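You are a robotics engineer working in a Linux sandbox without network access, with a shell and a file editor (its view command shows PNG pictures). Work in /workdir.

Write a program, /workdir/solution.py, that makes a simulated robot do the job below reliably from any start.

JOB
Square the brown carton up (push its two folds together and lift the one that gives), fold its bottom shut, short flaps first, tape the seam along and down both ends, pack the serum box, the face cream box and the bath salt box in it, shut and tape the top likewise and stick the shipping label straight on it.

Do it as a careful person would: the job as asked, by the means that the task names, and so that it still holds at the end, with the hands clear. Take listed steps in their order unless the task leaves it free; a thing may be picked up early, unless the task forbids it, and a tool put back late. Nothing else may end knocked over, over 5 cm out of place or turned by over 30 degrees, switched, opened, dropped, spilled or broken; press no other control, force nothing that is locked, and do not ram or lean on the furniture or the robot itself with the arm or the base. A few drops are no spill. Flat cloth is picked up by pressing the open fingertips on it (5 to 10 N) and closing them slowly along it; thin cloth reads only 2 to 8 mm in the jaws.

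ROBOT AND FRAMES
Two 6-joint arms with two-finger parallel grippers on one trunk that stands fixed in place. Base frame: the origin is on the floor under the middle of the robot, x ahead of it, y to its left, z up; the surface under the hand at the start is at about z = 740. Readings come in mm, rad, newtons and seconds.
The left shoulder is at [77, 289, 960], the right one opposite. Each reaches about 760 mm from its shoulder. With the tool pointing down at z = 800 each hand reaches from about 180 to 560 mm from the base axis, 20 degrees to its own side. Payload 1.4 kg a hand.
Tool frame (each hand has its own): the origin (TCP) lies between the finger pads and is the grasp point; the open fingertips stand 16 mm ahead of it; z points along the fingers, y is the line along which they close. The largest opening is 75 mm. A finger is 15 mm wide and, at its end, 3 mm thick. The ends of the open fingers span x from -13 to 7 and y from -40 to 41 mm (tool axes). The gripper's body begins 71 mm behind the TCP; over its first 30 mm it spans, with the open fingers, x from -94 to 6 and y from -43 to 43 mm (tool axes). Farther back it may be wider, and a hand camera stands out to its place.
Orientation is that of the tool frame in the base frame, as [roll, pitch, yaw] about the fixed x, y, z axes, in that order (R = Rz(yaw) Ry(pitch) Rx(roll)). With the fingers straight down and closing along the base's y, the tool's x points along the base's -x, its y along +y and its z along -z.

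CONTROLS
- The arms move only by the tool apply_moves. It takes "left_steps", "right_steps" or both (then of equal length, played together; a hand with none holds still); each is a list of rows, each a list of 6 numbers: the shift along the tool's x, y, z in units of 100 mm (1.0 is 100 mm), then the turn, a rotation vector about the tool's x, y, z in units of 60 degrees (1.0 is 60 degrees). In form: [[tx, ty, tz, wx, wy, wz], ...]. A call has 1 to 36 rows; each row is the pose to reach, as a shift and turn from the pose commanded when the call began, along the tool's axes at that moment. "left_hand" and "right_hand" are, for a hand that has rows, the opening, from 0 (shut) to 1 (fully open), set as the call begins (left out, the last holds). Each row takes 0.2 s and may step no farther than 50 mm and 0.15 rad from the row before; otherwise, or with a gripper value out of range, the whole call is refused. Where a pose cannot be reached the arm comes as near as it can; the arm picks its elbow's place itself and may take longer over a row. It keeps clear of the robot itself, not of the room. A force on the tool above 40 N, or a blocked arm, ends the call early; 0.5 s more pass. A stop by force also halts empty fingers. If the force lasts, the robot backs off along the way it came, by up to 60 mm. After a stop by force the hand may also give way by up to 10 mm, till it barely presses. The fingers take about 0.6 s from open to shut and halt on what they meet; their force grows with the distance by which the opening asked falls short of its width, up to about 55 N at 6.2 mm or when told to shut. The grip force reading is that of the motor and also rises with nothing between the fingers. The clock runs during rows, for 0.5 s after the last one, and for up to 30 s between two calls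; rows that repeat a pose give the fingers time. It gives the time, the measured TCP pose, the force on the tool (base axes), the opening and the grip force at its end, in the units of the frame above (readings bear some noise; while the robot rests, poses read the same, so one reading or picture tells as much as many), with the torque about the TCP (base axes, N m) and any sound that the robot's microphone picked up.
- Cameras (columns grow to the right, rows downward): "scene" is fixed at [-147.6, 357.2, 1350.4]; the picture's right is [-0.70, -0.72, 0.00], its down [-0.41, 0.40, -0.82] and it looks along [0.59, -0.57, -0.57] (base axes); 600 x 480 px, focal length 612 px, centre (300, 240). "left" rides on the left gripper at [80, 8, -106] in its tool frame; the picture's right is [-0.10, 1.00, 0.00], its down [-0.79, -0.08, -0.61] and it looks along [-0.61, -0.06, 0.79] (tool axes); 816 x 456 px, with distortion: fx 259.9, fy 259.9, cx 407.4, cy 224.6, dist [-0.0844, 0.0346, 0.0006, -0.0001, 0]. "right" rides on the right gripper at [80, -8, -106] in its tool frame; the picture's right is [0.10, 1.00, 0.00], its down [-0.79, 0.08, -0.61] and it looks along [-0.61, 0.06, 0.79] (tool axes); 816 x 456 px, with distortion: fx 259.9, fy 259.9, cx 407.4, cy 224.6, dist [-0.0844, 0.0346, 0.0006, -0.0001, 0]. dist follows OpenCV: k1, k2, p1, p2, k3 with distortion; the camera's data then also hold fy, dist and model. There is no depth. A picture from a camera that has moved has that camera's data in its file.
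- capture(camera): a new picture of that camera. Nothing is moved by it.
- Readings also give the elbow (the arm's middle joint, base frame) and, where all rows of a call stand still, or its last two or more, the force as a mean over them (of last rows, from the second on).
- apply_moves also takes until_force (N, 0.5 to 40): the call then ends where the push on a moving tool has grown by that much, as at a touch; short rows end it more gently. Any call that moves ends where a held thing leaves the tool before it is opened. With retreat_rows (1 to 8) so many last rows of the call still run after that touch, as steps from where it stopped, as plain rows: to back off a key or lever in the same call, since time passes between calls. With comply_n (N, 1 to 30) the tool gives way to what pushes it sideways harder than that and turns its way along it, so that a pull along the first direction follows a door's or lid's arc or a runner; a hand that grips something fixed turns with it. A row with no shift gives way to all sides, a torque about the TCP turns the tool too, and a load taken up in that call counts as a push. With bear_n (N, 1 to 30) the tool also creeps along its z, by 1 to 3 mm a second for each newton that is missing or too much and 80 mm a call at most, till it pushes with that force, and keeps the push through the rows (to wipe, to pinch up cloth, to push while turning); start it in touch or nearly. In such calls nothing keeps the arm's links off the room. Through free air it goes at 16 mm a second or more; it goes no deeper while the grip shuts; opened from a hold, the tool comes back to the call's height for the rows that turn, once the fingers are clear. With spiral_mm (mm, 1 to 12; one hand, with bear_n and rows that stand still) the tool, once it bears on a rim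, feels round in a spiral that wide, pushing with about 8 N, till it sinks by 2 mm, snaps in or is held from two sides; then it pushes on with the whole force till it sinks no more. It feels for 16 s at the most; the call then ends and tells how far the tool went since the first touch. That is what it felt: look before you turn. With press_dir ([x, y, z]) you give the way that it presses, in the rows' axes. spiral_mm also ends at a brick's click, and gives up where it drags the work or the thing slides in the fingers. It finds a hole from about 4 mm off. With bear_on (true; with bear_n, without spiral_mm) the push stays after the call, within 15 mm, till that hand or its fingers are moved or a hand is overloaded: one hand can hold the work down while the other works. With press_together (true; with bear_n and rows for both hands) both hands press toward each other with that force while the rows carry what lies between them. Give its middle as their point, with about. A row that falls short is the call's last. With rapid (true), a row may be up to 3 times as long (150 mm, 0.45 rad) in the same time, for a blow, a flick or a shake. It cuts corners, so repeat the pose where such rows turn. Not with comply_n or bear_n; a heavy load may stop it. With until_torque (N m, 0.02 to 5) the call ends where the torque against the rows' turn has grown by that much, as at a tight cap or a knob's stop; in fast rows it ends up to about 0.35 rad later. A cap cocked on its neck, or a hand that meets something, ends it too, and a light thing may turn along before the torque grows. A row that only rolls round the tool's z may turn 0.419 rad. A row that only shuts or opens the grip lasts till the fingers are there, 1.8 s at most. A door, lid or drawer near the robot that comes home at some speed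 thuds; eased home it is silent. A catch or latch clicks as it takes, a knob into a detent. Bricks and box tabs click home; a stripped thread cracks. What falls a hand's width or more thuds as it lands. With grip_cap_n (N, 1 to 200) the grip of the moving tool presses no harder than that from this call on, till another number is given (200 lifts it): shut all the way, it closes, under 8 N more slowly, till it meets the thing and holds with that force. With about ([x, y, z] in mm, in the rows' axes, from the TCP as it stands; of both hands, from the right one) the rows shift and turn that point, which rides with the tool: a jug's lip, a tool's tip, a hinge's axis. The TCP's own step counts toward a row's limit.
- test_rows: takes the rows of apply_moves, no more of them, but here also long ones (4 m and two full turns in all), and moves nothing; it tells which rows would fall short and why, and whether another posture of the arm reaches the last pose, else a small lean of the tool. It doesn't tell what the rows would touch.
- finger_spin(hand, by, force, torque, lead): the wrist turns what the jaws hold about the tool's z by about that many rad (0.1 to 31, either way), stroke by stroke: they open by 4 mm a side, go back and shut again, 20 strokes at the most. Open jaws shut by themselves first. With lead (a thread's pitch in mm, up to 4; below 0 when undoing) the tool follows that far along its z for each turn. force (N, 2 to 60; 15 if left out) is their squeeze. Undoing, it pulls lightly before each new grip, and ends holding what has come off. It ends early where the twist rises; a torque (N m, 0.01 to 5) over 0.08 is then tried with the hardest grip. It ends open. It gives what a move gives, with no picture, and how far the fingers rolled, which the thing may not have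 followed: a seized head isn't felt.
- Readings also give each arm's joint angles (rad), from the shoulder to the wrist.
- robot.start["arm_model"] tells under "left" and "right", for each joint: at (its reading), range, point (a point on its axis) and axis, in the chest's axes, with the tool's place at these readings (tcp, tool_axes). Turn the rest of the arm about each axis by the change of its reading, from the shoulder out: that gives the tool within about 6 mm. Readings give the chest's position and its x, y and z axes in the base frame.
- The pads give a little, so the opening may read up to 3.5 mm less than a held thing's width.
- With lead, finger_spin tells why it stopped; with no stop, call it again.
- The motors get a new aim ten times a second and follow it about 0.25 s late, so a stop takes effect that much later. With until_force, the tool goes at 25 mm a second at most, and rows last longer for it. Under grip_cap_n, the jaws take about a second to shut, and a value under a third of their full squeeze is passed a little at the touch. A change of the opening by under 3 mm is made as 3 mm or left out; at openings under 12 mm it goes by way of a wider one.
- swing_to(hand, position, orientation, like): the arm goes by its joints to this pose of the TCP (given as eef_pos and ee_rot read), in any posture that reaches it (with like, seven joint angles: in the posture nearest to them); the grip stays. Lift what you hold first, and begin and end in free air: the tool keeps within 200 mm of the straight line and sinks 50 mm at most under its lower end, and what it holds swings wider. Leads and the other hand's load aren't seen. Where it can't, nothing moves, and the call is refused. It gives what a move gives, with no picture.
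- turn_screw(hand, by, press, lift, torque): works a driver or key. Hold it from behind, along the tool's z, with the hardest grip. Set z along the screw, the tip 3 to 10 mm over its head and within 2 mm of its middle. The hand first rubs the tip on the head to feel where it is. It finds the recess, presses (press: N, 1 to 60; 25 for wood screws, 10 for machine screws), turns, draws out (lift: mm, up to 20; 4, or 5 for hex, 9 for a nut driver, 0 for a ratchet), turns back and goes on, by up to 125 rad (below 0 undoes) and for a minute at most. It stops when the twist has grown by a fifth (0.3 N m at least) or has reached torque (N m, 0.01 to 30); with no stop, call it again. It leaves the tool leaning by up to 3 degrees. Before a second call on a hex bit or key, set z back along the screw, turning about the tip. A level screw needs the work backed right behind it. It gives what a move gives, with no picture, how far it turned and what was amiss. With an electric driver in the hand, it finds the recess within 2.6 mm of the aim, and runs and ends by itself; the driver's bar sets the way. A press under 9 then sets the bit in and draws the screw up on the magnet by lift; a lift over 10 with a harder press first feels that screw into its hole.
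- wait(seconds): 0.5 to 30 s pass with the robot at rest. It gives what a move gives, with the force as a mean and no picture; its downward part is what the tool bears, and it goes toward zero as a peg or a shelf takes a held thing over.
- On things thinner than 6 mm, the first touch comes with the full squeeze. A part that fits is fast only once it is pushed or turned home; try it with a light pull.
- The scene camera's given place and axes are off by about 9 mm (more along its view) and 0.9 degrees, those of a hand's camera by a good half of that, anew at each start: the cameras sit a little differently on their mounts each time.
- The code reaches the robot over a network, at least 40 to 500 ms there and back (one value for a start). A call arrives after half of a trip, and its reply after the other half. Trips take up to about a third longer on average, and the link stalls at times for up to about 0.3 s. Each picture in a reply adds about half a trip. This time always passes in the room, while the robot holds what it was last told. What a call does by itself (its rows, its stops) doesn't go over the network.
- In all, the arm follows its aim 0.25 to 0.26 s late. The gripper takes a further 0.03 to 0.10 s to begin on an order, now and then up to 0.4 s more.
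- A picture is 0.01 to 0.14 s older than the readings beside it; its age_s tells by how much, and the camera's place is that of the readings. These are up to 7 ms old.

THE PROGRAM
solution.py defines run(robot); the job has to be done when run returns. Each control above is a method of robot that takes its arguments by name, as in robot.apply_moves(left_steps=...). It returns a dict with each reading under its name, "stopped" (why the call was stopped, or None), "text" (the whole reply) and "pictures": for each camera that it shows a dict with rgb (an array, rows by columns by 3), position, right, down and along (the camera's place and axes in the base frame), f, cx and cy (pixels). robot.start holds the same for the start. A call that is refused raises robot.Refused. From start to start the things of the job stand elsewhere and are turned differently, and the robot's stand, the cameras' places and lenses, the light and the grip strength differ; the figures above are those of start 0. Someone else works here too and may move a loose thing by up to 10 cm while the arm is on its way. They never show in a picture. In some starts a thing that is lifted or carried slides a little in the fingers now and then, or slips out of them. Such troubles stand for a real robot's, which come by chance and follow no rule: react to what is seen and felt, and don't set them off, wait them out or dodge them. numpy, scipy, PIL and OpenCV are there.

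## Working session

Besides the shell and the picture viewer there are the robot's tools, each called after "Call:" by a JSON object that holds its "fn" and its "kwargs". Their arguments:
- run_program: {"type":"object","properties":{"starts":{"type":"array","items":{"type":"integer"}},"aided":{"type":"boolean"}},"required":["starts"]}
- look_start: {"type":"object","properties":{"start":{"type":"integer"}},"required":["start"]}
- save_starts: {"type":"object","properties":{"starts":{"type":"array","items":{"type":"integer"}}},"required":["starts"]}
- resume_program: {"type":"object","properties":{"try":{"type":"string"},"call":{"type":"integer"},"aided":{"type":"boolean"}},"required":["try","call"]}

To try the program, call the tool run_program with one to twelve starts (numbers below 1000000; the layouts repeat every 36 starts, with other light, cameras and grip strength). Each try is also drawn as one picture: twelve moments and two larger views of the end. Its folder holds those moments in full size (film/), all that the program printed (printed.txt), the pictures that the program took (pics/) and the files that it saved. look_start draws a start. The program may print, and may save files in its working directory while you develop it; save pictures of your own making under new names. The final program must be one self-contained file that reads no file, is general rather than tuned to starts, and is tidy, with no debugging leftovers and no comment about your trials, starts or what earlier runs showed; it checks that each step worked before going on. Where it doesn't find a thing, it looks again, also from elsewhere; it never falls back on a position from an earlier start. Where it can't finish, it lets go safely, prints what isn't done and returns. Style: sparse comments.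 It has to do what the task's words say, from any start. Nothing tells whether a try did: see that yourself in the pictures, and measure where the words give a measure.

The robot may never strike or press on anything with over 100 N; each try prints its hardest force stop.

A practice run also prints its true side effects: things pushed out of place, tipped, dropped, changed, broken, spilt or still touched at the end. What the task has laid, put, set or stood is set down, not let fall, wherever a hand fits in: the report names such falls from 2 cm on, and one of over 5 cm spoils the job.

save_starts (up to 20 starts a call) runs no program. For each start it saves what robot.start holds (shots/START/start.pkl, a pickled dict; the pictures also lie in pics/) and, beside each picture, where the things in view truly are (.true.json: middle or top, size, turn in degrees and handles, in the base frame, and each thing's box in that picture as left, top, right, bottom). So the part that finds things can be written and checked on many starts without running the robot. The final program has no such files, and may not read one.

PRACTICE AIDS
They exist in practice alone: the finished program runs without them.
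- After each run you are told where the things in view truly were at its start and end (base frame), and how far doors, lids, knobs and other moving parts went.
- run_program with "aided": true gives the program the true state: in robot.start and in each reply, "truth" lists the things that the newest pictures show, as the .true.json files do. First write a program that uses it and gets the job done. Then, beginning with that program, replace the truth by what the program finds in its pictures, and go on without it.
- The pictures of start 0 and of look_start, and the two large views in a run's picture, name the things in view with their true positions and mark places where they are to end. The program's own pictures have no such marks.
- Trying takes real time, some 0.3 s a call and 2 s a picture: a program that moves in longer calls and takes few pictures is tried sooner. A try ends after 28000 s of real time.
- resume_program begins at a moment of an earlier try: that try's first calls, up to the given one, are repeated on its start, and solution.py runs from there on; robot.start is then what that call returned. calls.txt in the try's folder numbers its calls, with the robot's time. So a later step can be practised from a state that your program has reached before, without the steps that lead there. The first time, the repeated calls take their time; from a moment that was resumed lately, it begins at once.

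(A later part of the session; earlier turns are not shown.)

```bash
cd /workdir; sed -n 190,245p runs/103_start76/log.txt | cut -c1-200; echo; sed -n 170,233p runs/103_start40/log.txt | cut -c1-200
```

```text
[308] spot gun 50 [325, -720, 16] err [8, -3, 1] [0.69, 34.0, 0.44]
    way left l:reac3.7,trun10.0,othe1.7,room5.4
    way right r:reac1.8,trun16.2,othe3.1,room2.3
[311] t=636.2 track Sealed [478, -263, -34, 0, 90, 90, 90, 90] err [0, 3, 0, -2, -3, -4, 0, 0] 0.58 162 1
[311] TAPE [1.0, 1.0, 0.17]
[313] spot gun 50 [321, -720, 16] err [5, -3, 1] [0.65, 32.0, 0.43]
[315] t=644.5 gun gripped | l p=[297,379,980] e=[-3,-1,0]/0 W=[0,0,0] o=0.0 | r p=[274,-751,763] e=[1,0,1]/0 W=[0,0,0] o=21.8
    way left l:reac-0.1,trun10.2,arm5.4,gun4.3,room5.0
    RETRY the hand cannot get there
breaking off: the hand cannot get there
    way left l:reac3.7,trun10.4,othe1.7,room5.4
    way right r:reac1.3,trun16.2,othe2.8,room2.6
[328] t=662.5 track Sealed [480, -263, -34, 0, 90, 90, 90, 90] err [2, 2, 0, -2, -3, -4, 0, 0] 0.74 149 1
[328] TAPE [1.0, 1.0, 0.8]
[328] t=662.5 real=2052 cpu=102    ===== turning it upright
    lying [480.0, -300.0, -90.0] 1.2
    way left l:reac1.4,trun3.5,near3.6,corn1.2,slop1.8,room3.1
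    way right r:reac0.8,trun0.0,near0.3,corn2.4,slop-0.3,room3.0
    RETRY the hand cannot get there
breaking off: the hand cannot get there
    way left l:reac3.6,trun10.5,othe1.7,room5.4
    way right r:reac1.2,trun7.9,othe1.2,room5.1
[334] t=669.7 track Sealed [480, -262, -34, 0, 90, 90, 90, 90] err [2, 4, 0, -2, -3, -4, 0, 0] 0.64 168 1
    way left l:reac1.4,trun3.5,near3.6,corn1.2,slop1.8,room3.1
    way right r:reac0.8,trun0.0,near0.2,corn2.4,slop-0.3,room3.0
    RETRY the hand cannot get there
breaking off: the hand cannot get there
    way left l:reac3.6,trun10.5,othe1.7,room5.4
    way right r:reac1.2,trun7.9,othe1.2,room5.1
[340] t=675.9 track Sealed [479, -264, -34, 0, 90, 90, 90, 90] err [1, 2, 0, -2, -3, -4, 0, 0] 0.74 168 1
    way left l:reac1.4,trun3.5,near3.6,corn1.2,slop1.8,room3.1
    way right r:reac0.8,trun0.0,near0.3,corn2.4,slop-0.3,room3.0
    RETRY the hand cannot get there
breaking off: the hand cannot get there
    way left l:reac3.6,trun10.5,othe1.7,room5.4
    way right r:reac1.2,trun7.9,othe1.2,room5.1
[346] t=681.8 track Sealed [479, -263, -35, 0, 90, 90, 90, 90] err [1, 3, 0, -2, -3, -4, 0, 0] 0.72 168 1
    way left l:reac1.4,trun3.5,near3.6,corn1.2,slop1.8,room3.1
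    way right r:reac0.8,trun0.0,near0.4,corn2.4,slop-0.3,room3.0
    RETRY the hand cannot get there
breaking off: the hand cannot get there
    way left l:reac3.6,trun10.5,othe1.7,room5.4
    way right r:reac1.2,trun7.9,othe1.2,room5.1
[352] t=688.1 track Sealed [480, -261, -34, 0, 90, 90, 90, 90] err [2, 5, 0, -2, -3, -4, 0, 0] 0.6 168 1
turning it upright failed: it did not work in several tries
[352] t=688.1 real=2105 cpu=107    ===== letting go
[355] t=692.4 real=2111 cpu=107    ===== setting the box down
[355] t=692.4 real=2111 cpu=107    ===== laying the tape gun down
[355] t=692.4 real=2111 cpu=107    ===== putting the tape gun back
    way right r:reac1.7,trun15.8,room6.1
[357] spot gun 50 [320, -722, 16] err [4, -5, 1] [0.67, 33.0, 0.71]
[359] t=701.0 gun gripped | l p=[299,377,980] e=[-1,-3,0]/0 W=[0,0,0] o=14.0 | r p=[272,-752,763] e=[0,1,1]/0 W=[0,0,0] o=21.8
[366] spot gun 50 [364, -643, -29] err [7, -5, 0] [0.66, 38.0, 0.68]
[366] t=709.8 real=2150 cpu=107    ===== clearing the hands
not done: turning it upright, packing the boxes, folding its top shut, taping its top, sticking the label on

    way left l:reac2.2,trun12.6,othe1.3,room4.1
    way right r:reac1.3,trun16.2,othe2.8,room4.8
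[270] t=574.6 track Sealed [418, -241, -42, 0, 90, 90, 90, 90] err [2, 2, 0, -2, -3, -5, 0, 0] 0.65 168 1
[270] TAPE [1.0, 1.0, 1.0]
[270] t=574.6 real=1774 cpu=99    ===== turning it upright
    lying [480.0, -300.0, -90.0] 1.2
    way left l:reac1.4,trun1.9,near3.8,corn1.5,slop1.2,room3.6
    way right r:reac1.6,trun9.8,near1.4,corn1.2,slop0.7,room3.3
[273] confirm [-2, -1, -2] 0.59 69 true [-2, -2, 0]
[275] t=582.1 pinch | l p=[291,-193,871] e=[2,0,1]/0 W=[3,-3,1] o=0.0 | r p=[467,-369,862] e=[0,2,-4]/0 W=[-5,2,1] o=0.0
[276] t=587.8 lying | l p=[466,-176,871] e=[-5,-4,-8]/1 W=[0,-3,2] o=0.0 | r p=[464,-424,876] e=[-2,5,-2]/1 W=[0,4,0] o=0.0
    way left l:reac1.2,trun12.8,othe2.4,room4.7
    way right r:reac1.7,trun3.4,othe2.1,room3.1
    TRUE lying False
    TRUE rim 746.0
[280] t=592.3 track Lying [460, -300, -97, -2, 0, -12, -2, -16] err None 0.37 148 2
    way left l:reac1.1,trun6.9,othe1.6,room5.7
    way right r:reac2.2,trun13.5,othe2.0,room5.7
    TRUE lying False
[283] t=596.4 track Sealed [409, -296, -93, 0, 90, 90, 90, 90] err None 0.38 280 2
    way left l:reac2.1,trun13.5,othe4.9,room5.7
    way right r:reac1.6,trun11.8,othe5.8,room5.5
    TRUE rim 742.0
    TRUE lying False
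[286] t=600.9 track Sealed [413, -298, -96, 0, 90, 90, 90, 90] err None 0.49 447 2
    way left l:reac2.0,trun5.4,near2.9,corn1.5,slop2.0,room2.0
    way right r:reac1.4,trun3.8,near1.6,corn1.5,slop1.5,room5.8
    TRUE rim 746.0
[289] confirm [-4, 6, 1] 0.53 76 true None
[291] t=612.1 pinch | l p=[367,-168,869] e=[-2,-3,3]/1 W=[-1,-4,0] o=0.0 | r p=[336,-415,867] e=[-3,4,0]/1 W=[2,5,0] o=0.0
[292] t=616.5 lying | l p=[458,-190,885] e=[-12,-18,8]/4 W=[0,1,1] o=0.0 | r p=[475,-404,912] e=[8,24,33]/8 W=[-1,1,-6] o=0.0
    way left l:reac1.2,trun16.2,othe2.7,room5.7
    way right r:reac2.3,trun14.2,othe4.8,room5.4
    TRUE lying False
[296] t=621.8 track Sealed [514, -339, -26, 0, 90, 90, 90, 90] err None 0.36 151 2
    way left l:reac2.2,trun13.2,othe3.2,room5.7
    way right r:reac1.7,trun10.9,othe2.1,room5.7
    TRUE lying False
[299] t=625.7 track Sealed [514, -339, -27, 0, 90, 90, 90, 90] err None 0.4 294 2
    way left l:reac1.3,trun6.1,near1.2,corn0.9,slop1.9,room2.1
    way right r:reac-2.2,trun1.5,near-3.8,corn0.7,slop-1.9,room2.2
    RETRY the hand cannot get there
breaking off: the hand cannot get there
    way left l:reac2.0,trun16.2,othe4.6,room5.7
    way right r:reac2.5,trun7.7,othe4.4,room4.3
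[305] t=634.5 track Sealed [515, -337, -26, 0, 90, 90, 90, 90] err None 0.38 163 2
    way left l:reac1.3,trun6.2,near1.2,corn0.9,slop1.9,room2.1
    way right r:reac-2.2,trun1.5,near-3.9,corn0.7,slop-2.2,room2.1
    RETRY the hand cannot get there
breaking off: the hand cannot get there
    way left l:reac2.0,trun16.2,othe4.6,room5.7
    way right r:reac2.5,trun7.6,othe4.5,room4.3
[311] t=641.1 track Sealed [514, -337, -27, 0, 90, 90, 90, 90] err None 0.35 163 2
turning it upright failed: it did not work in several tries
[311] t=641.1 real=1943 cpu=113    ===== letting go
[314] t=646.3 real=1954 cpu=113    ===== setting the box down
[314] t=646.3 real=1954 cpu=113    ===== laying the tape gun down
[314] t=646.3 real=1954 cpu=113    ===== putting the tape gun back
    way right r:reac1.8,trun14.3,room5.7
[316] spot gun 50 [334, -724, 11] err [12, 0, 0] [0.77, 41.0, 0.81]
[318] t=655.0 gun gripped | l p=[300,381,981] e=[0,1,1]/0 W=[0,0,-1] o=14.1 | r p=[259,-756,761] e=[0,1,-1]/0 W=[0,1,1] o=21.8
[325] spot gun 50 [354, -641, -30] err [9, -6, 1] [0.66, 39.0, 0.79]
[325] t=664.3 real=1993 cpu=114    ===== clearing the hands
not done: turning it upright, packing the boxes, folding its top shut, taping its top, sticking the label on
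```

```bash
cd /workdir; cat lib/g_pack.py; sed -n 128,263p runs/103_start65/log.txt | cut -c1-200
```

```text
from f_turn import *


# ---------------------------------------------------------------- the boxes

# Each box's turn and its way down as (height over the floor, across the carton, lean). The short flaps need both ends free.
PACKED = {"bath salt box": (180, [(198, 8, 20), (143, 16, 24), (93, 28, 26), (22, 39, 26), (0, 41, 26)]),
          "face cream box": (180, [(198, -5, 12), (143, -12, 6), (93, -19, 0), (45, -22, -4), (20, -22, -6), (2, -22, -6), (-3, -19, -4)]),
          "serum box": (-90, [(198, -5, 0), (143, -5, 0), (93, -5, 0), (63, -5, 0), (41, -7, 0)])}
FLOOR = TABLE + 7


def box_grasps(size, tilts, leans=(0,), offsets=(0,)):
    """Tool poses round the box's middle, closing across its width."""
    turns = (0, 90, 180, 270) if size[0] == size[1] else (0, 180)
    grid = grid_of(turns, tilts, leans, offsets)
    turn, tilt, lean, offset = grid.T
    T = pose(np.outer(offset, X) + (size[2] / 2 - 3) * Z, rot(X, lean) @ rot(Y, tilt) @ frame(-Z, X))
    return pose(R=rot(Z, turn)) @ T, grid


def box_balls(size):
    r = min(size[1], size[2]) / 2
    return np.array([[x, y, 0, r * 1.15] for x in np.linspace(-1, 1, 3) * (size[0] / 2 - r) for y in (r - size[1] / 2, size[1] / 2 - r)])


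def box_at(name, p):
    return placed(p, TABLE + SIZES[name][2] / 2)


def gape(name, spare=22):
    return min(SIZES[name][1] + spare, 75)


class Packer(Turner):
    def pick_ways(self, hand, name, places, G, boxes):
        T = (box_at(name, places)[..., None, :, :] @ G).reshape(-1, 4, 4)
        w = Ways(self.arms[hand], np.stack([T @ pose([0, 0, -55]), T], 1), gape(name), len(T))
        return w.clear("room", boxes, 10)

    def packing(self, name, c):
        """Grasps of a box and, for each, the right hand's best way down into the carton."""
        size, (turn, way) = SIZES[name], PACKED[name]
        G, grid = box_grasps(size, (-5, 0, 5, 10, 15), offsets=(12, 22) if turn < 0 else (-10, -5, 0))
        keys = []
        for height, across, lean in way:
            R = rot(c.u, lean) @ rot(Z, c.yaw + turn)
            keys.append(pose(np.r_[c.point(0, across)[:2], FLOOR + height + np.abs(R[2]) @ size / 2], R))
        w = Ways(self.right, np.array(keys)[None] @ (pose(R=rot(Z, -grid[:, 0])) @ G)[:, None], gape(name, 9))
        w.bonus = -0.01 * np.abs(grid[w.index][:, [1, 3]]).sum(1)
        w.clear("carton", c.parts(), 10)
        return G[w.index], w

    def pack_plan(self, name):
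        G, into = self.packing(name, self.carton)
        w = self.pick_ways("right", name, self.places[name], G, self.around(name))
        w.margins["into"] = 1.3 + 2 * (into.score()[w.index] - into.score().max())
        w.prune()
        trace('pack', name, w, (into, w.index[0]))  #D
        return w.margin(), G[w.index[0]], into.T[w.index[0]]

    def spots(self, name, zones, *but):
        """Free places for a box outside the zones, their gaps, and how well the right hand can pack it from there."""
        size = SIZES[name]
        P = grid_of(np.arange(self.edge + 40, 560, 25), np.arange(-90, self.leftmost + 130, 25), range(0, 90 if size[0] == size[1] else 180, 30))
        balls = moved_balls(box_at(name, P), box_balls(size))
        gap = np.minimum(clearance(balls, self.around(name, *but)[1:]), clearance(balls, zones) + 18)
        P, gap = P[gap > min(18, gap.max() - 1)], gap[gap > min(18, gap.max() - 1)]
        upright = self.carton or Carton(self.stands[ON_BOTTOM], ON_BOTTOM, **dict.fromkeys("LRFB", -12))
        G, into = self.packing(name, upright)
        G = G[into.score() > into.score().max() - 0.15][:10]
        return P, gap, self.pick_ways("right", name, P, G, self.room(name, "flat carton", *but) + upright.bulk()).by_group(len(P), len(G))

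    def restow(self, name, zones, urge):
        """Moves a box to a spot outside the zones; urge is how much it counts that the right hand can pack it from there."""
        size, now, boxes = SIZES[name], self.places[name], self.around(name)
        P, gap, later = self.spots(name, zones)
        worth = urge * (later > 0.7) * np.minimum(later, 1.2) + np.minimum(gap, 40) / 100 - np.linalg.norm((P - now)[:, :2], axis=1) / 1000
        order = np.argsort(-worth)[:60]
        P, worth = np.r_[P[order], P[order] + 180 * Z], np.tile(worth[order], 2)
        G, grid = box_grasps(size, (0, 15, 30, 45), (-12, 0, 12), (0,) if size[0] < 80 else (-15, 0, 15))
        level = pose(G[:, :3, 3], rot(Z, grid[:, 0]) @ rot(X, -grid[:, 2]) @ rot(Z, -grid[:, 0]) @ G[:, :3, :3])
        plans = []
        for hand in HANDS:
            up = self.pick_ways(hand, name, now, G, boxes)
            up.bonus = -np.abs(grid[up.index]) @ [0, 0.004, 0.03, 0.005]
            up.prune(8)
            down = self.pick_ways(hand, name, P, level[up.index], boxes)
            i, j = np.divmod(down.index, len(up.index))
            down.margins["pick"], down.bonus = up.margin(j), up.bonus[j] + worth[i]
            i, j = divmod(down.prune().index[0], len(up.index))
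            plans.append((down.score()[0] - 9 * (down.margin() < 0), down, G[up.index[j]], P[i]))
        _, down, grasp, spot = max(plans, key=lambda plan: plan[0])
        if down.margins["pick"][0] < 0.1:
            self.nudge(name)
            raise Moved(f"the {name} had to be slid")
        hand, (above, T) = down.arm.hand, down.best()
        trace('restow', name, hand, spot)  #D
        self.pick(hand, name, grasp)
        self.travel(self.around(), **{hand: shifted(T, 45 * Z)})
        self.let_go(hand, name, [above, shifted(T, 14 * Z), T], 22)
        self.places[name] = spot

    def nudge(self, name):
        """Slides a box that the fingers cannot get round away from its neighbours, under the fingertips."""
        now, size, boxes = self.places[name], SIZES[name], self.around(name)
        steps = np.concatenate([far * heading(np.arange(0, 360, 20)) for far in (30, 50, 70)])
        P = now + np.linspace(0, 1, 5)[:, None] * steps[now[0] + steps[:, 0] > min(self.edge + 50, now[0]), None]
        gaps = clearance(moved_balls(box_at(name, P), box_balls(size)), boxes[1:])
        worth = np.minimum(gaps[:, -1], 55) + 4 * np.minimum(gaps.min(1), 10) - np.linalg.norm(P[:, -1] - now, axis=1) / 8
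        path = P[worth.argmax(), ::2]
        tops = path * [1, 1, 0] + (TABLE + size[2]) * Z
        w = max((touch_ways(arm, [tops], [outline(name, p) for p in path], boxes) for arm in self.arms.values()), key=lambda w: w.score()[0])
        hand, T = w.arm.hand, w.best()
        trace('nudge', name, now, path[-1])  #D
        self.reach(hand, shifted(T[0], 45 * Z), 0)
        pull = 2 * unit(tops[-1] - tops[0])
        self.go(mm=10, rows=3, hold=1, **{hand: [T[0], (T[0], -4 * Z), *((K, pull - 4 * Z) for K in T[1:])]})
        self.show('nudged')  #D
        self.places[name] = path[-1]
        self.go(rows=2, **{hand: [self.arms[hand].at, shifted(T[-1], 45 * Z)]})
        self.locate(name)

    def pick(self, hand, name, grasp):
        arm, size, at = self.arms[hand], SIZES[name], lambda: box_at(name, self.places[name]) @ grasp
        self.approach(name, lambda: self.reach(hand, at() @ pose([0, 0, -55]), gape(name)), [hand], 16)
        T, D = at(), inv(grasp)
        self.go(mm=20, **{hand: [T @ pose([0, 0, -40]), T]})
        width = self.grip(hand, 12, 6)
        self.show('grip')  #D
        if abs(width - size[1] + 1) > 6:
            raise Failed(f"the {name} is not in the hand")
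        arm.hold(moved_balls(D, box_balls(size)), 1.0, D[:3, 3])
        arm.width, self.carried = size[1], (arm, name, T, self.places.pop(name))
        self.go(mm=25, **{hand: shifted(T, 50 * Z)})

    def let_go(self, hand, name, path, spare):
        arm = self.arms[hand]
        self.go(mm=16, **{hand: list(path[1:-1])})
        self.go(mm=8, hold=1, **{hand: (path[-1], -2 * Z)})
        self.show('down')  #D
        if arm.at[2, 3] > path[-1][2, 3] + 16:
            self.go(mm=22, **{hand: list(path[-2::-1])})
            raise Failed(f"the {name} does not go down")
        arm.release()
        self.carried = None
        self.ungrip(hand, gape(name, spare), 3, **{hand: path[-1]})
        self.go(mm=22, **{hand: list(path[-2::-1])})

    def box_check(self, name):
        """After a mishap with a box: puts it back, or finds it if it has left the hand."""
        if self.carried:
            (arm, _, T, place), self.carried = self.carried, None
            if arm.opening > SIZES[name][1] - 8:
                self.go(**{arm.hand: shifted(arm.at, np.clip(self.carton.rim + 135 - arm.at[2, 3], 0, 200) * Z if self.over_carton(arm) else 0)})
                self.travel(self.around(), **{arm.hand: shifted(T, 45 * Z)})
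                self.let_go(arm.hand, name, [T @ pose([0, 0, -55]), shifted(T, 14 * Z), T], 22)
                self.places[name] = place
                return
            arm.release()
            if self.over_carton(arm):
                return
            self.places[name] = np.r_[arm.at[:2, 3], place[2]]
        if name in self.places:
            self.locate(name)

    def over_carton(self, arm):
        c = self.carton
        return c and (np.abs((arm.at[:3, 3] - c.point(0, 0)) @ np.c_[c.u, c.v]) < [105, 70]).all()

    def clear_away(self, zones, *but):
        blocks = lambda name: clearance(moved_balls(box_at(name, self.places[name]), box_balls(SIZES[name])), zones) < -4
        for name in sorted(SIZES.keys() & self.places.keys() - {*but}, key=lambda name: -self.places[name][1]):
            self.persist(lambda: self.restow(name, zones, 0.8), lambda: (self.carried or blocks(name)) and self.box_check(name),
                         lambda: name in self.places and not blocks(name))

    def hand_over(self, name):
        """Brings a box to where the right hand can pack it; other boxes make room if need be."""
        if self.spots(name, [])[2].max() < 0.75:
            P, _, later = self.spots(name, [], *SIZES)
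            self.clear_away([box([*P[later.argmax(), :2], TABLE], np.eye(3), [75, 75, 80])], name)
        self.restow(name, [], 3.0)

    def pack(self, name):
        def act():
            self.open_wide("BF")
            self.open_wide("LR")
            self.centre()
            if self.pack_plan(name)[0] < 0.55:
                self.hand_over(name)
            margin, grasp, path = self.pack_plan(name)
            if margin < 0:
                raise Failed(f"the hand cannot get at the {name}")
            self.pick("right", name, grasp)
            self.travel(self.around(), right=path[0])
            self.let_go("right", name, path, 9)

        def review():
            self.box_check(name)
            self.track()

        self.persist(act, review, lambda: name not in self.places, 5)
    way right r:reac1.7,trun7.6,othe3.2,room2.5
[207] t=471.9 track Carton [458, -258, -48, 0, 3, -2, -14, -13] err [-1, 0, 0, 0, 1, -2, -2, -1] 0.58 141 1
    pair 170 l:reac2.0,trun16.2,slop1.1,cart2.0,room2.2 r:reac1.7,trun16.1,cart1.6,flap1.0,room2.0
[210] confirm [-3, -7, 0] 0.57 70 true [1, 0, 0]
[213] t=488.5 spread | l p=[384,-159,916] e=[1,-2,8]/2 W=[0,-1,-1] o=0.0 | r p=[539,-348,889] e=[1,0,-1]/0 W=[-1,0,0] o=3.0
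    way left l:reac1.6,trun13.2,othe2.3,room5.7
    way right r:reac1.5,trun5.2,othe2.9,room5.1
[218] t=496.9 track Carton [458, -262, -48, 0, -14, -9, -8, -16] err [-1, -6, 0, 0, -1, 1, 4, -4] 0.56 157 1
    pack bath salt box r:reac1.3,trun10.9,room-0.9,into-0.4 r:reac1.4,trun16.2,cart-0.2
    way left l:reac3.0,trun6.4,room1.5,slop3.0
    nudge bath salt box [385.6, 15.2, -69.8] [338.6, -1.9, -69.8]
[220] t=507.5 nudged | l p=[334,-3,787] e=[0,0,-1]/0 W=[-2,-1,-4] o=0.0 | r p=[299,-381,978] e=[-1,-1,-2]/1 W=[0,0,1] o=0.0
    way left l:reac1.6,trun2.0,othe4.9,room2.6
    way right r:reac1.9,trun16.2,othe1.1,room1.1
[224] spot bath salt box 130 [343, -3, -70] err [1, -2, -1] [0.76, 38.0, 0.89]
    MOVED the bath salt box had to be slid
starting over: the bath salt box had to be slid
    pack bath salt box r:reac2.4,trun8.0,room1.3,into1.3 r:reac1.9,trun16.2,cart0.4
    pack bath salt box r:reac2.4,trun8.0,room1.3,into1.3 r:reac1.9,trun16.2,cart0.4
[227] spot bath salt box 50 [343, -3, -69] err [0, -2, 1] [0.81, 18.0, 0.7]
[229] t=528.3 grip | l p=[298,381,982] e=[-2,1,2]/0 W=[0,0,-1] o=0.0 | r p=[342,-3,766] e=[0,0,-3]/0 W=[-1,0,1] o=49.5
[233] t=539.8 down | l p=[299,381,982] e=[-1,1,2]/0 W=[0,0,-2] o=0.0 | r p=[478,-240,777] e=[-6,-2,-7]/2 W=[0,0,0] o=49.2
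    way left l:reac1.6,trun13.3,othe2.2,room5.7
    way right r:reac1.6,trun5.5,othe2.9,room5.2
[238] t=549.7 track Carton [460, -259, -48, 0, -14, -8, -9, -16] err [1, -3, 0, 1, -1, 2, 3, -4] 0.49 157 1
    pack face cream box r:reac-0.1,trun4.2,room2.1,into-0.2 r:reac1.7,trun16.2,cart-0.2
    way left l:reac2.6,trun7.5,room2.2,pick2.2
    restow face cream box left [347.0, 85.0, 240.0]
[240] spot face cream box 50 [333, 140, 5] err [-1, 2, 0] [0.94, 16.0, 1.02]
[242] t=562.2 grip | l p=[331,141,776] e=[-2,1,-2]/0 W=[0,0,2] o=54.5 | r p=[300,-380,979] e=[0,0,-1]/1 W=[0,0,1] o=0.0
[246] t=570.2 down | l p=[343,85,778] e=[-4,0,0]/1 W=[1,0,-2] o=54.5 | r p=[301,-380,979] e=[1,0,-1]/0 W=[0,0,0] o=0.0
    pack face cream box r:reac1.5,trun6.7,room2.1,into1.3 r:reac1.4,trun16.2,cart0.4
[250] spot face cream box 50 [343, 80, 240] err [1, -2, 1] [0.92, 17.0, 1.0]
[252] t=583.0 grip | l p=[298,378,978] e=[-2,-2,-2]/0 W=[0,0,1] o=75.0 | r p=[342,80,776] e=[0,0,-2]/0 W=[-1,0,1] o=54.3
[256] t=595.2 down | l p=[298,378,979] e=[-2,-2,-1]/0 W=[0,0,1] o=75.0 | r p=[442,-273,780] e=[-4,-2,-3]/1 W=[0,0,-1] o=54.3
    way left l:reac1.8,trun16.2,othe3.8,room5.7
    way right r:reac1.6,trun7.5,othe3.2,room2.5
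[261] t=604.2 track Carton [457, -257, -48, 1, -11, -12, -13, -11] err [-2, -1, 0, 1, 2, -2, -1, 0] 0.5 134 1
    pack serum box r:reac3.9,trun1.3,room1.8,into1.3 r:reac1.5,trun14.8,cart1.2
    pack serum box r:reac3.9,trun1.3,room1.8,into1.3 r:reac1.5,trun14.8,cart1.2
[263] spot serum box 50 [221, 131, 79] err [0, 0, 1] [0.7, 15.0, 0.46]
    way left l:reac3.3,trun6.4,othe7.8,room3.7
    way right r:reac2.1,trun3.4,othe1.3,room4.6
[266] spot serum box 130 [218, 136, 78] err [-2, 2, 0] [0.67, 30.0, 0.62]
    MOVED the serum box has moved
starting over: the serum box has moved
    pack serum box r:reac2.1,trun-0.2,room1.8,into0.0 r:reac0.6,trun16.2,cart0.5
    way left l:reac1.6,trun4.4,room1.9,pick1.2
    restow serum box left [272.0, 135.0, 90.0]
[268] spot serum box 50 [218, 135, 79] err [-2, 1, 0] [0.94, 23.0, 1.0]
[270] t=628.1 grip | l p=[215,136,773] e=[-3,1,-2]/0 W=[0,3,4] o=41.4 | r p=[298,-380,978] e=[-2,0,-2]/0 W=[0,0,1] o=0.0
   # 271 stopped in row 2 (left hand): the held thing left the tool; the commanded pose is now the measured one
    RETRY stopped in row 2 (left hand): the held thing left the tool; the commanded pose is now the measured one
breaking off: stopped in row 2 (left hand): the held thing left the tool; the commanded pose is now the measured one
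    way left l:reac2.9,trun2.3,othe9.0,room3.7
[278] spot serum box 130 [211, 137, 81] err [-2, 3, 1] [0.75, 21.0, 0.88]
    way left l:reac1.8,trun16.2,othe3.8,room5.7
    way right r:reac1.7,trun7.3,othe3.2,room2.4
[281] t=644.9 track Carton [457, -257, -48, 1, -12, -11, -12, -12] err [-2, -2, 0, 1, 2, -2, -1, 0] 0.49 136 1
    pack serum box r:reac2.1,trun-0.8,room1.8,into0.0 r:reac0.6,trun16.2,cart0.5
    way left l:reac1.2,trun2.6,room1.9,pick1.2
    restow serum box left [247.0, 135.0, 90.0]
[283] spot serum box 50 [211, 136, 82] err [-1, 2, 1] [0.93, 25.0, 1.0]
[285] t=656.1 grip | l p=[209,135,774] e=[-2,-1,-1]/0 W=[0,2,3] o=41.4 | r p=[302,-380,979] e=[2,0,-1]/0 W=[0,0,1] o=0.0
   # 286 stopped in row 2 (left hand): the held thing left the tool; the commanded pose is now the measured one
    RETRY stopped in row 2 (left hand): the held thing left the tool; the commanded pose is now the measured one
breaking off: stopped in row 2 (left hand): the held thing left the tool; the commanded pose is now the measured one
    way left l:reac3.2,trun3.0,othe9.2,room1.6
[293] spot serum box 130 [203, 137, 82] err [-3, 2, 0] [0.81, 23.0, 0.85]
    way left l:reac1.8,trun16.2,othe3.8,room5.7
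    way right r:reac1.6,trun7.3,othe3.2,room2.4
[296] t=672.7 track Carton [457, -257, -48, 1, -12, -11, -13, -12] err [-2, -2, 0, 1, 2, -2, -1, 0] 0.5 134 1
    pack serum box r:reac2.1,trun-1.4,room1.8,into0.0 r:reac0.6,trun16.2,cart0.5
    way left l:reac1.2,trun2.6,room1.9,pick0.8
    restow serum box left [247.0, 135.0, 90.0]
[298] spot serum box 50 [207, 133, 84] err [1, -2, 2] [0.81, 27.0, 1.0]
[300] t=684.0 grip | l p=[205,150,772] e=[-3,1,-3]/1 W=[1,2,4] o=41.6 | r p=[301,-381,980] e=[1,-1,0]/0 W=[0,0,0] o=0.0
   # 301 stopped in row 2 (left hand): the held thing left the tool; the commanded pose is now the measured one
    RETRY stopped in row 2 (left hand): the held thing left the tool; the commanded pose is now the measured one
breaking off: stopped in row 2 (left hand): the held thing left the tool; the commanded pose is now the measured one
    way left l:reac3.2,trun2.5,othe9.5,room1.6
[308] spot serum box 130 [199, 136, 84] err [-3, 1, 0] [0.79, 18.0, 0.85]
    way left l:reac1.8,trun16.2,othe3.8,room5.7
    way right r:reac1.7,trun7.3,othe3.2,room2.4
[311] t=701.4 track Carton [456, -258, -48, 0, -12, -13, -14, -12] err [-3, -2, 0, 0, 2, -3, -2, -1] 0.53 133 1
    pack serum box r:reac2.2,trun-1.7,room1.8,into-0.1 r:reac0.6,trun16.2,cart0.4
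    way left l:reac1.2,trun2.6,room1.9,pick0.4
    restow serum box left [247.0, 135.0, 90.0]
[313] spot serum box 50 [200, 135, 84] err [-1, 0, 0] [0.94, 24.0, 1.0]
[315] t=712.9 grip | l p=[200,150,773] e=[-2,0,-2]/0 W=[0,3,5] o=41.4 | r p=[302,-381,979] e=[2,-1,-1]/0 W=[0,0,1] o=0.0
   # 316 stopped in row 3 (left hand): the held thing left the tool; the commanded pose is now the measured one
    RETRY stopped in row 3 (left hand): the held thing left the tool; the commanded pose is now the measured one
breaking off: stopped in row 3 (left hand): the held thing left the tool; the commanded pose is now the measured one
    way left l:reac3.2,trun2.0,othe9.5,room1.6
[323] spot serum box 130 [194, 136, 84] err [-2, 1, 0] [0.83, 20.0, 0.85]
    way left l:reac1.8,trun16.2,othe3.8,room5.7
    way right r:reac1.6,trun7.2,othe3.2,room2.4
[326] t=729.9 track Carton [457, -257, -48, 1, -11, -11, -15, -11] err [-2, -1, -1, 1, 2, -2, -3, 0] 0.53 132 1
    pack serum box r:reac2.2,trun-2.1,room1.8,into-0.1 r:reac0.6,trun16.2,cart0.4
    way left l:reac2.7,trun2.3,room1.9,slop2.7
    nudge serum box [194.3, 136.5, 84.4] [224.3, 136.5, 84.4]
[328] t=739.4 nudged | l p=[230,138,796] e=[-2,1,1]/0 W=[2,0,-4] o=0.0 | r p=[302,-381,980] e=[2,-1,0]/0 W=[0,0,0] o=0.0
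    way left l:reac3.1,trun3.4,othe8.4,room1.8
[331] spot serum box 130 [221, 135, 86] err [-1, 2, 0] [0.83, 18.0, 0.83]
    MOVED the serum box had to be slid
starting over: the serum box had to be slid
    pack serum box r:reac2.9,trun0.2,room1.8,into1.3 r:reac1.1,trun15.4,cart1.3
    way left l:reac2.3,trun2.7,room1.8,pick1.1
    restow serum box left [247.0, 135.0, 90.0]
[333] spot serum box 50 [220, 135, 86] err [-2, 1, 0] [0.77, 18.0, 0.86]
[335] t=752.5 grip | l p=[218,135,773] e=[-2,0,-2]/0 W=[0,1,3] o=41.4 | r p=[303,-381,980] e=[3,-1,0]/0 W=[0,0,0] o=0.0
   # 336 stopped in row 2 (left hand): the held thing left the tool; the commanded pose is now the measured one
    RETRY stopped in row 2 (left hand): the held thing left the tool; the commanded pose is now the measured one
breaking off: stopped in row 2 (left hand): the held thing left the tool; the commanded pose is now the measured one
    way left l:reac3.2,trun3.8,othe9.2,room1.6
[343] spot serum box 130 [215, 137, 86] err [0, 2, 0] [0.72, 20.0, 0.87]
    way left l:reac1.8,trun16.2,othe3.8,room5.7
    way right r:reac1.6,trun7.2,othe3.2,room2.4
[346] t=768.5 track Carton [457, -257, -48, 1, -12, -12, -13, -11] err [-2, -1, 0, 1, 2, -3, -1, 0] 0.53 137 1
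packing the boxes failed: it did not work in several tries
[346] t=768.5 real=2048 cpu=120    ===== letting go
[349] t=774.1 real=2055 cpu=120    ===== setting the box down
[349] t=774.1 real=2055 cpu=120    ===== laying the tape gun down
[349] t=774.1 real=2055 cpu=120    ===== putting the tape gun back
    way right r:reac2.0,trun16.2,room6.2
[351] spot gun 50 [326, -680, 20] err [2, -1, 0] [0.74, 38.0, 0.77]
[353] t=782.7 gun gripped | l p=[300,380,980] e=[0,0,0]/0 W=[0,0,0] o=14.0 | r p=[281,-715,760] e=[0,1,-2]/0 W=[0,0,1] o=21.9
[360] spot gun 50 [383, -612, -3] err [5, -2, 0] [0.68, 40.0, 0.92]
    way right r:reac2.1,trun9.3,othe10.2,room2.9
[362] spot gun 130 [379, -612, -1] err [1, -2, 2] [0.76, 52.0, 1.13]
    way right r:reac3.4,trun16.2,room10.0
[364] spot gun 50 [378, -612, -2] err [0, -1, 1] [0.69, 40.0, 0.87]
[366] t=803.4 gun gripped | l p=[298,381,979] e=[-2,1,-1]/0 W=[0,0,1] o=14.0 | r p=[297,-625,760] e=[0,1,-2]/0 W=[-1,0,1] o=21.9
[373] spot gun 50 [360, -598, 2] err [-1, -2, 0] [0.7, 47.0, 0.81]
[373] t=812.9 real=2141 cpu=122    ===== clearing the hands
not done: packing the boxes, folding its top shut, taping its top, sticking the label on
```

```bash
cd /workdir; grep -n "SIZES *=" -A2 lib/*.py; ls runs/103_start65 runs/103_start65/film | head -80; grep -nE "restow serum" runs/*/log.txt | cut -c1-120 | tail -40; grep -n "held thing left" runs/10*/log.txt runs/9*/log.txt | grep RETRY | cut -c1-150
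```

```text
lib/b3_find.py:140:SIZES = {"serum box": np.array([110.0, 38, 38]), "bath salt box": np.array([85.0, 50, 32]), "face cream box": np.array([56.0, 56, 41])}
lib/b3_find.py-141-
lib/b3_find.py-142-
runs/103_start65:
calls.txt
film
film.png
log.txt
log106_track.pkl
log108_confirm.pkl
log118_track.pkl
log120_confirm.pkl
log130_track.pkl
log132_spot.pkl
log137_confirm.pkl
log141_held.pkl
log169_spot.pkl
log172_tape.pkl
log172_track.pkl
log175_confirm.pkl
log182_track.pkl
log184_confirm.pkl
log194_track.pkl
log198_confirm.pkl
log207_track.pkl
log210_confirm.pkl
log218_track.pkl
log224_spot.pkl
log227_spot.pkl
log238_track.pkl
log240_spot.pkl
log250_spot.pkl
log261_track.pkl
log263_spot.pkl
log266_spot.pkl
log268_spot.pkl
log278_spot.pkl
log281_track.pkl
log283_spot.pkl
log28_survey.pkl
log293_spot.pkl
log296_track.pkl
log298_spot.pkl
log308_spot.pkl
log30_spot.pkl
log311_track.pkl
log313_spot.pkl
log323_spot.pkl
log326_track.pkl
log331_spot.pkl
log333_spot.pkl
log343_spot.pkl
log346_track.pkl
log351_spot.pkl
log360_spot.pkl
log362_spot.pkl
log364_spot.pkl
log373_spot.pkl
log39_spot.pkl
log42_spot.pkl
log50_spot.pkl
log53_spot.pkl
log69_track.pkl
log71_confirm.pkl
log81_track.pkl
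log85_confirm.pkl
log94_track.pkl
log97_confirm.pkl
pics
printed.txt
solution.py
state0.pkl
state106.pkl
state108.pkl
state118.pkl
state120.pkl
state130.pkl
state132.pkl
state137.pkl
state141.pkl
state169.pkl
state172.pkl
state175.pkl
runs/089_start9/log.txt:211:    restow serum box left [334.0, 160.0, 60.0]
runs/091_start32/log.txt:25:    restow serum box left [386.0, 135.0, 30.0]
runs/091_start32/log.txt:32:    restow serum box left [386.0, 135.0, 30.0]
runs/092_start17/log.txt:216:    restow serum box left [365.0, 160.0, 240.0]
runs/092_start32/log.txt:43:    restow serum box left [386.0, 135.0, 30.0]
runs/092_start5/log.txt:185:    restow serum box left [280.0, 185.0, 270.0]
runs/092_start9/log.txt:192:    restow serum box left [338.0, 160.0, 30.0]
runs/093_start30/log.txt:158:    restow serum box left [300.0, 185.0, 270.0]
runs/093_start4/log.txt:217:    restow serum box left [257.0, -15.0, 330.0]
runs/093_start49/log.txt:203:    restow serum box left [313.0, 35.0, 270.0]
runs/093_start52/log.txt:160:    restow serum box left [392.0, 135.0, 60.0]
runs/093_start58/log.txt:165:    restow serum box left [346.0, 160.0, 270.0]
runs/093_start58/log.txt:178:    restow serum box left [346.0, 160.0, 270.0]
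runs/093_start8/log.txt:207:    restow serum box left [350.0, 160.0, 270.0]
runs/093_start9/log.txt:179:    restow serum box left [336.0, 160.0, 270.0]
runs/094_start18/log.txt:156:    restow serum box left [346.0, 160.0, 60.0]
runs/094_start20/log.txt:21:    restow serum box left [338.0, 35.0, 210.0]
runs/094_start21/log.txt:161:    restow serum box left [357.0, 135.0, 60.0]
runs/094_start25/log.txt:167:    restow serum box right [265.0, 85.0, 330.0]
runs/094_start26/log.txt:21:    restow serum box left [330.0, 35.0, 30.0]
runs/095_start31/log.txt:21:    restow serum box left [347.0, 60.0, 30.0]
runs/095_start5/log.txt:175:    restow serum box left [270.0, 185.0, 270.0]
runs/099_start44/log.txt:165:    restow serum box left [340.0, 160.0, 270.0]
runs/099_start57/log.txt:151:    restow serum box left [347.0, 135.0, 270.0]
runs/101_start112/log.txt:210:    restow serum box left [247.0, -15.0, 270.0]
runs/101_start113/log.txt:172:    restow serum box left [270.0, 185.0, 240.0]
runs/101_start116/log.txt:164:    restow serum box left [390.0, 135.0, 240.0]
runs/101_start128/log.txt:21:    restow serum box left [328.0, 35.0, 210.0]
runs/101_start148/log.txt:179:    restow serum box left [249.0, -15.0, 270.0]
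runs/101_start149/log.txt:172:    restow serum box left [270.0, 185.0, 240.0]
runs/103_start112/log.txt:167:    restow serum box left [247.0, -15.0, 270.0]
runs/103_start113/log.txt:248:    restow serum box left [270.0, 185.0, 240.0]
runs/103_start116/log.txt:169:    restow serum box left [390.0, 135.0, 30.0]
runs/103_start128/log.txt:25:    restow serum box left [328.0, 35.0, 210.0]
runs/103_start148/log.txt:225:    restow serum box left [247.0, -15.0, 270.0]
runs/103_start65/log.txt:176:    restow serum box left [272.0, 135.0, 90.0]
runs/103_start65/log.txt:189:    restow serum box left [247.0, 135.0, 90.0]
runs/103_start65/log.txt:202:    restow serum box left [247.0, 135.0, 90.0]
runs/103_start65/log.txt:215:    restow serum box left [247.0, 135.0, 90.0]
runs/103_start65/log.txt:236:    restow serum box left [247.0, 135.0, 90.0]
runs/101_start110/log.txt:224:    RETRY stopped in row 5 (right hand): the held thing left the tool; the commanded pose is now the measured one
runs/103_start137/log.txt:92:    RETRY stopped in row 5 (right hand): the held thing left the tool; the commanded pose is now the measured one
runs/103_start46/log.txt:153:    RETRY stopped in row 3 (right hand): the held thing left the tool; the commanded pose is now the measured one
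runs/103_start65/log.txt:180:    RETRY stopped in row 2 (left hand): the held thing left the tool; the commanded pose is now the measured one
runs/103_start65/log.txt:193:    RETRY stopped in row 2 (left hand): the held thing left the tool; the commanded pose is now the measured one
runs/103_start65/log.txt:206:    RETRY stopped in row 2 (left hand): the held thing left the tool; the commanded pose is now the measured one
runs/103_start65/log.txt:219:    RETRY stopped in row 3 (left hand): the held thing left the tool; the commanded pose is now the measured one
runs/103_start65/log.txt:240:    RETRY stopped in row 2 (left hand): the held thing left the tool; the commanded pose is now the measured onegrep: runs/9*/log.txt: No such file or directory
```

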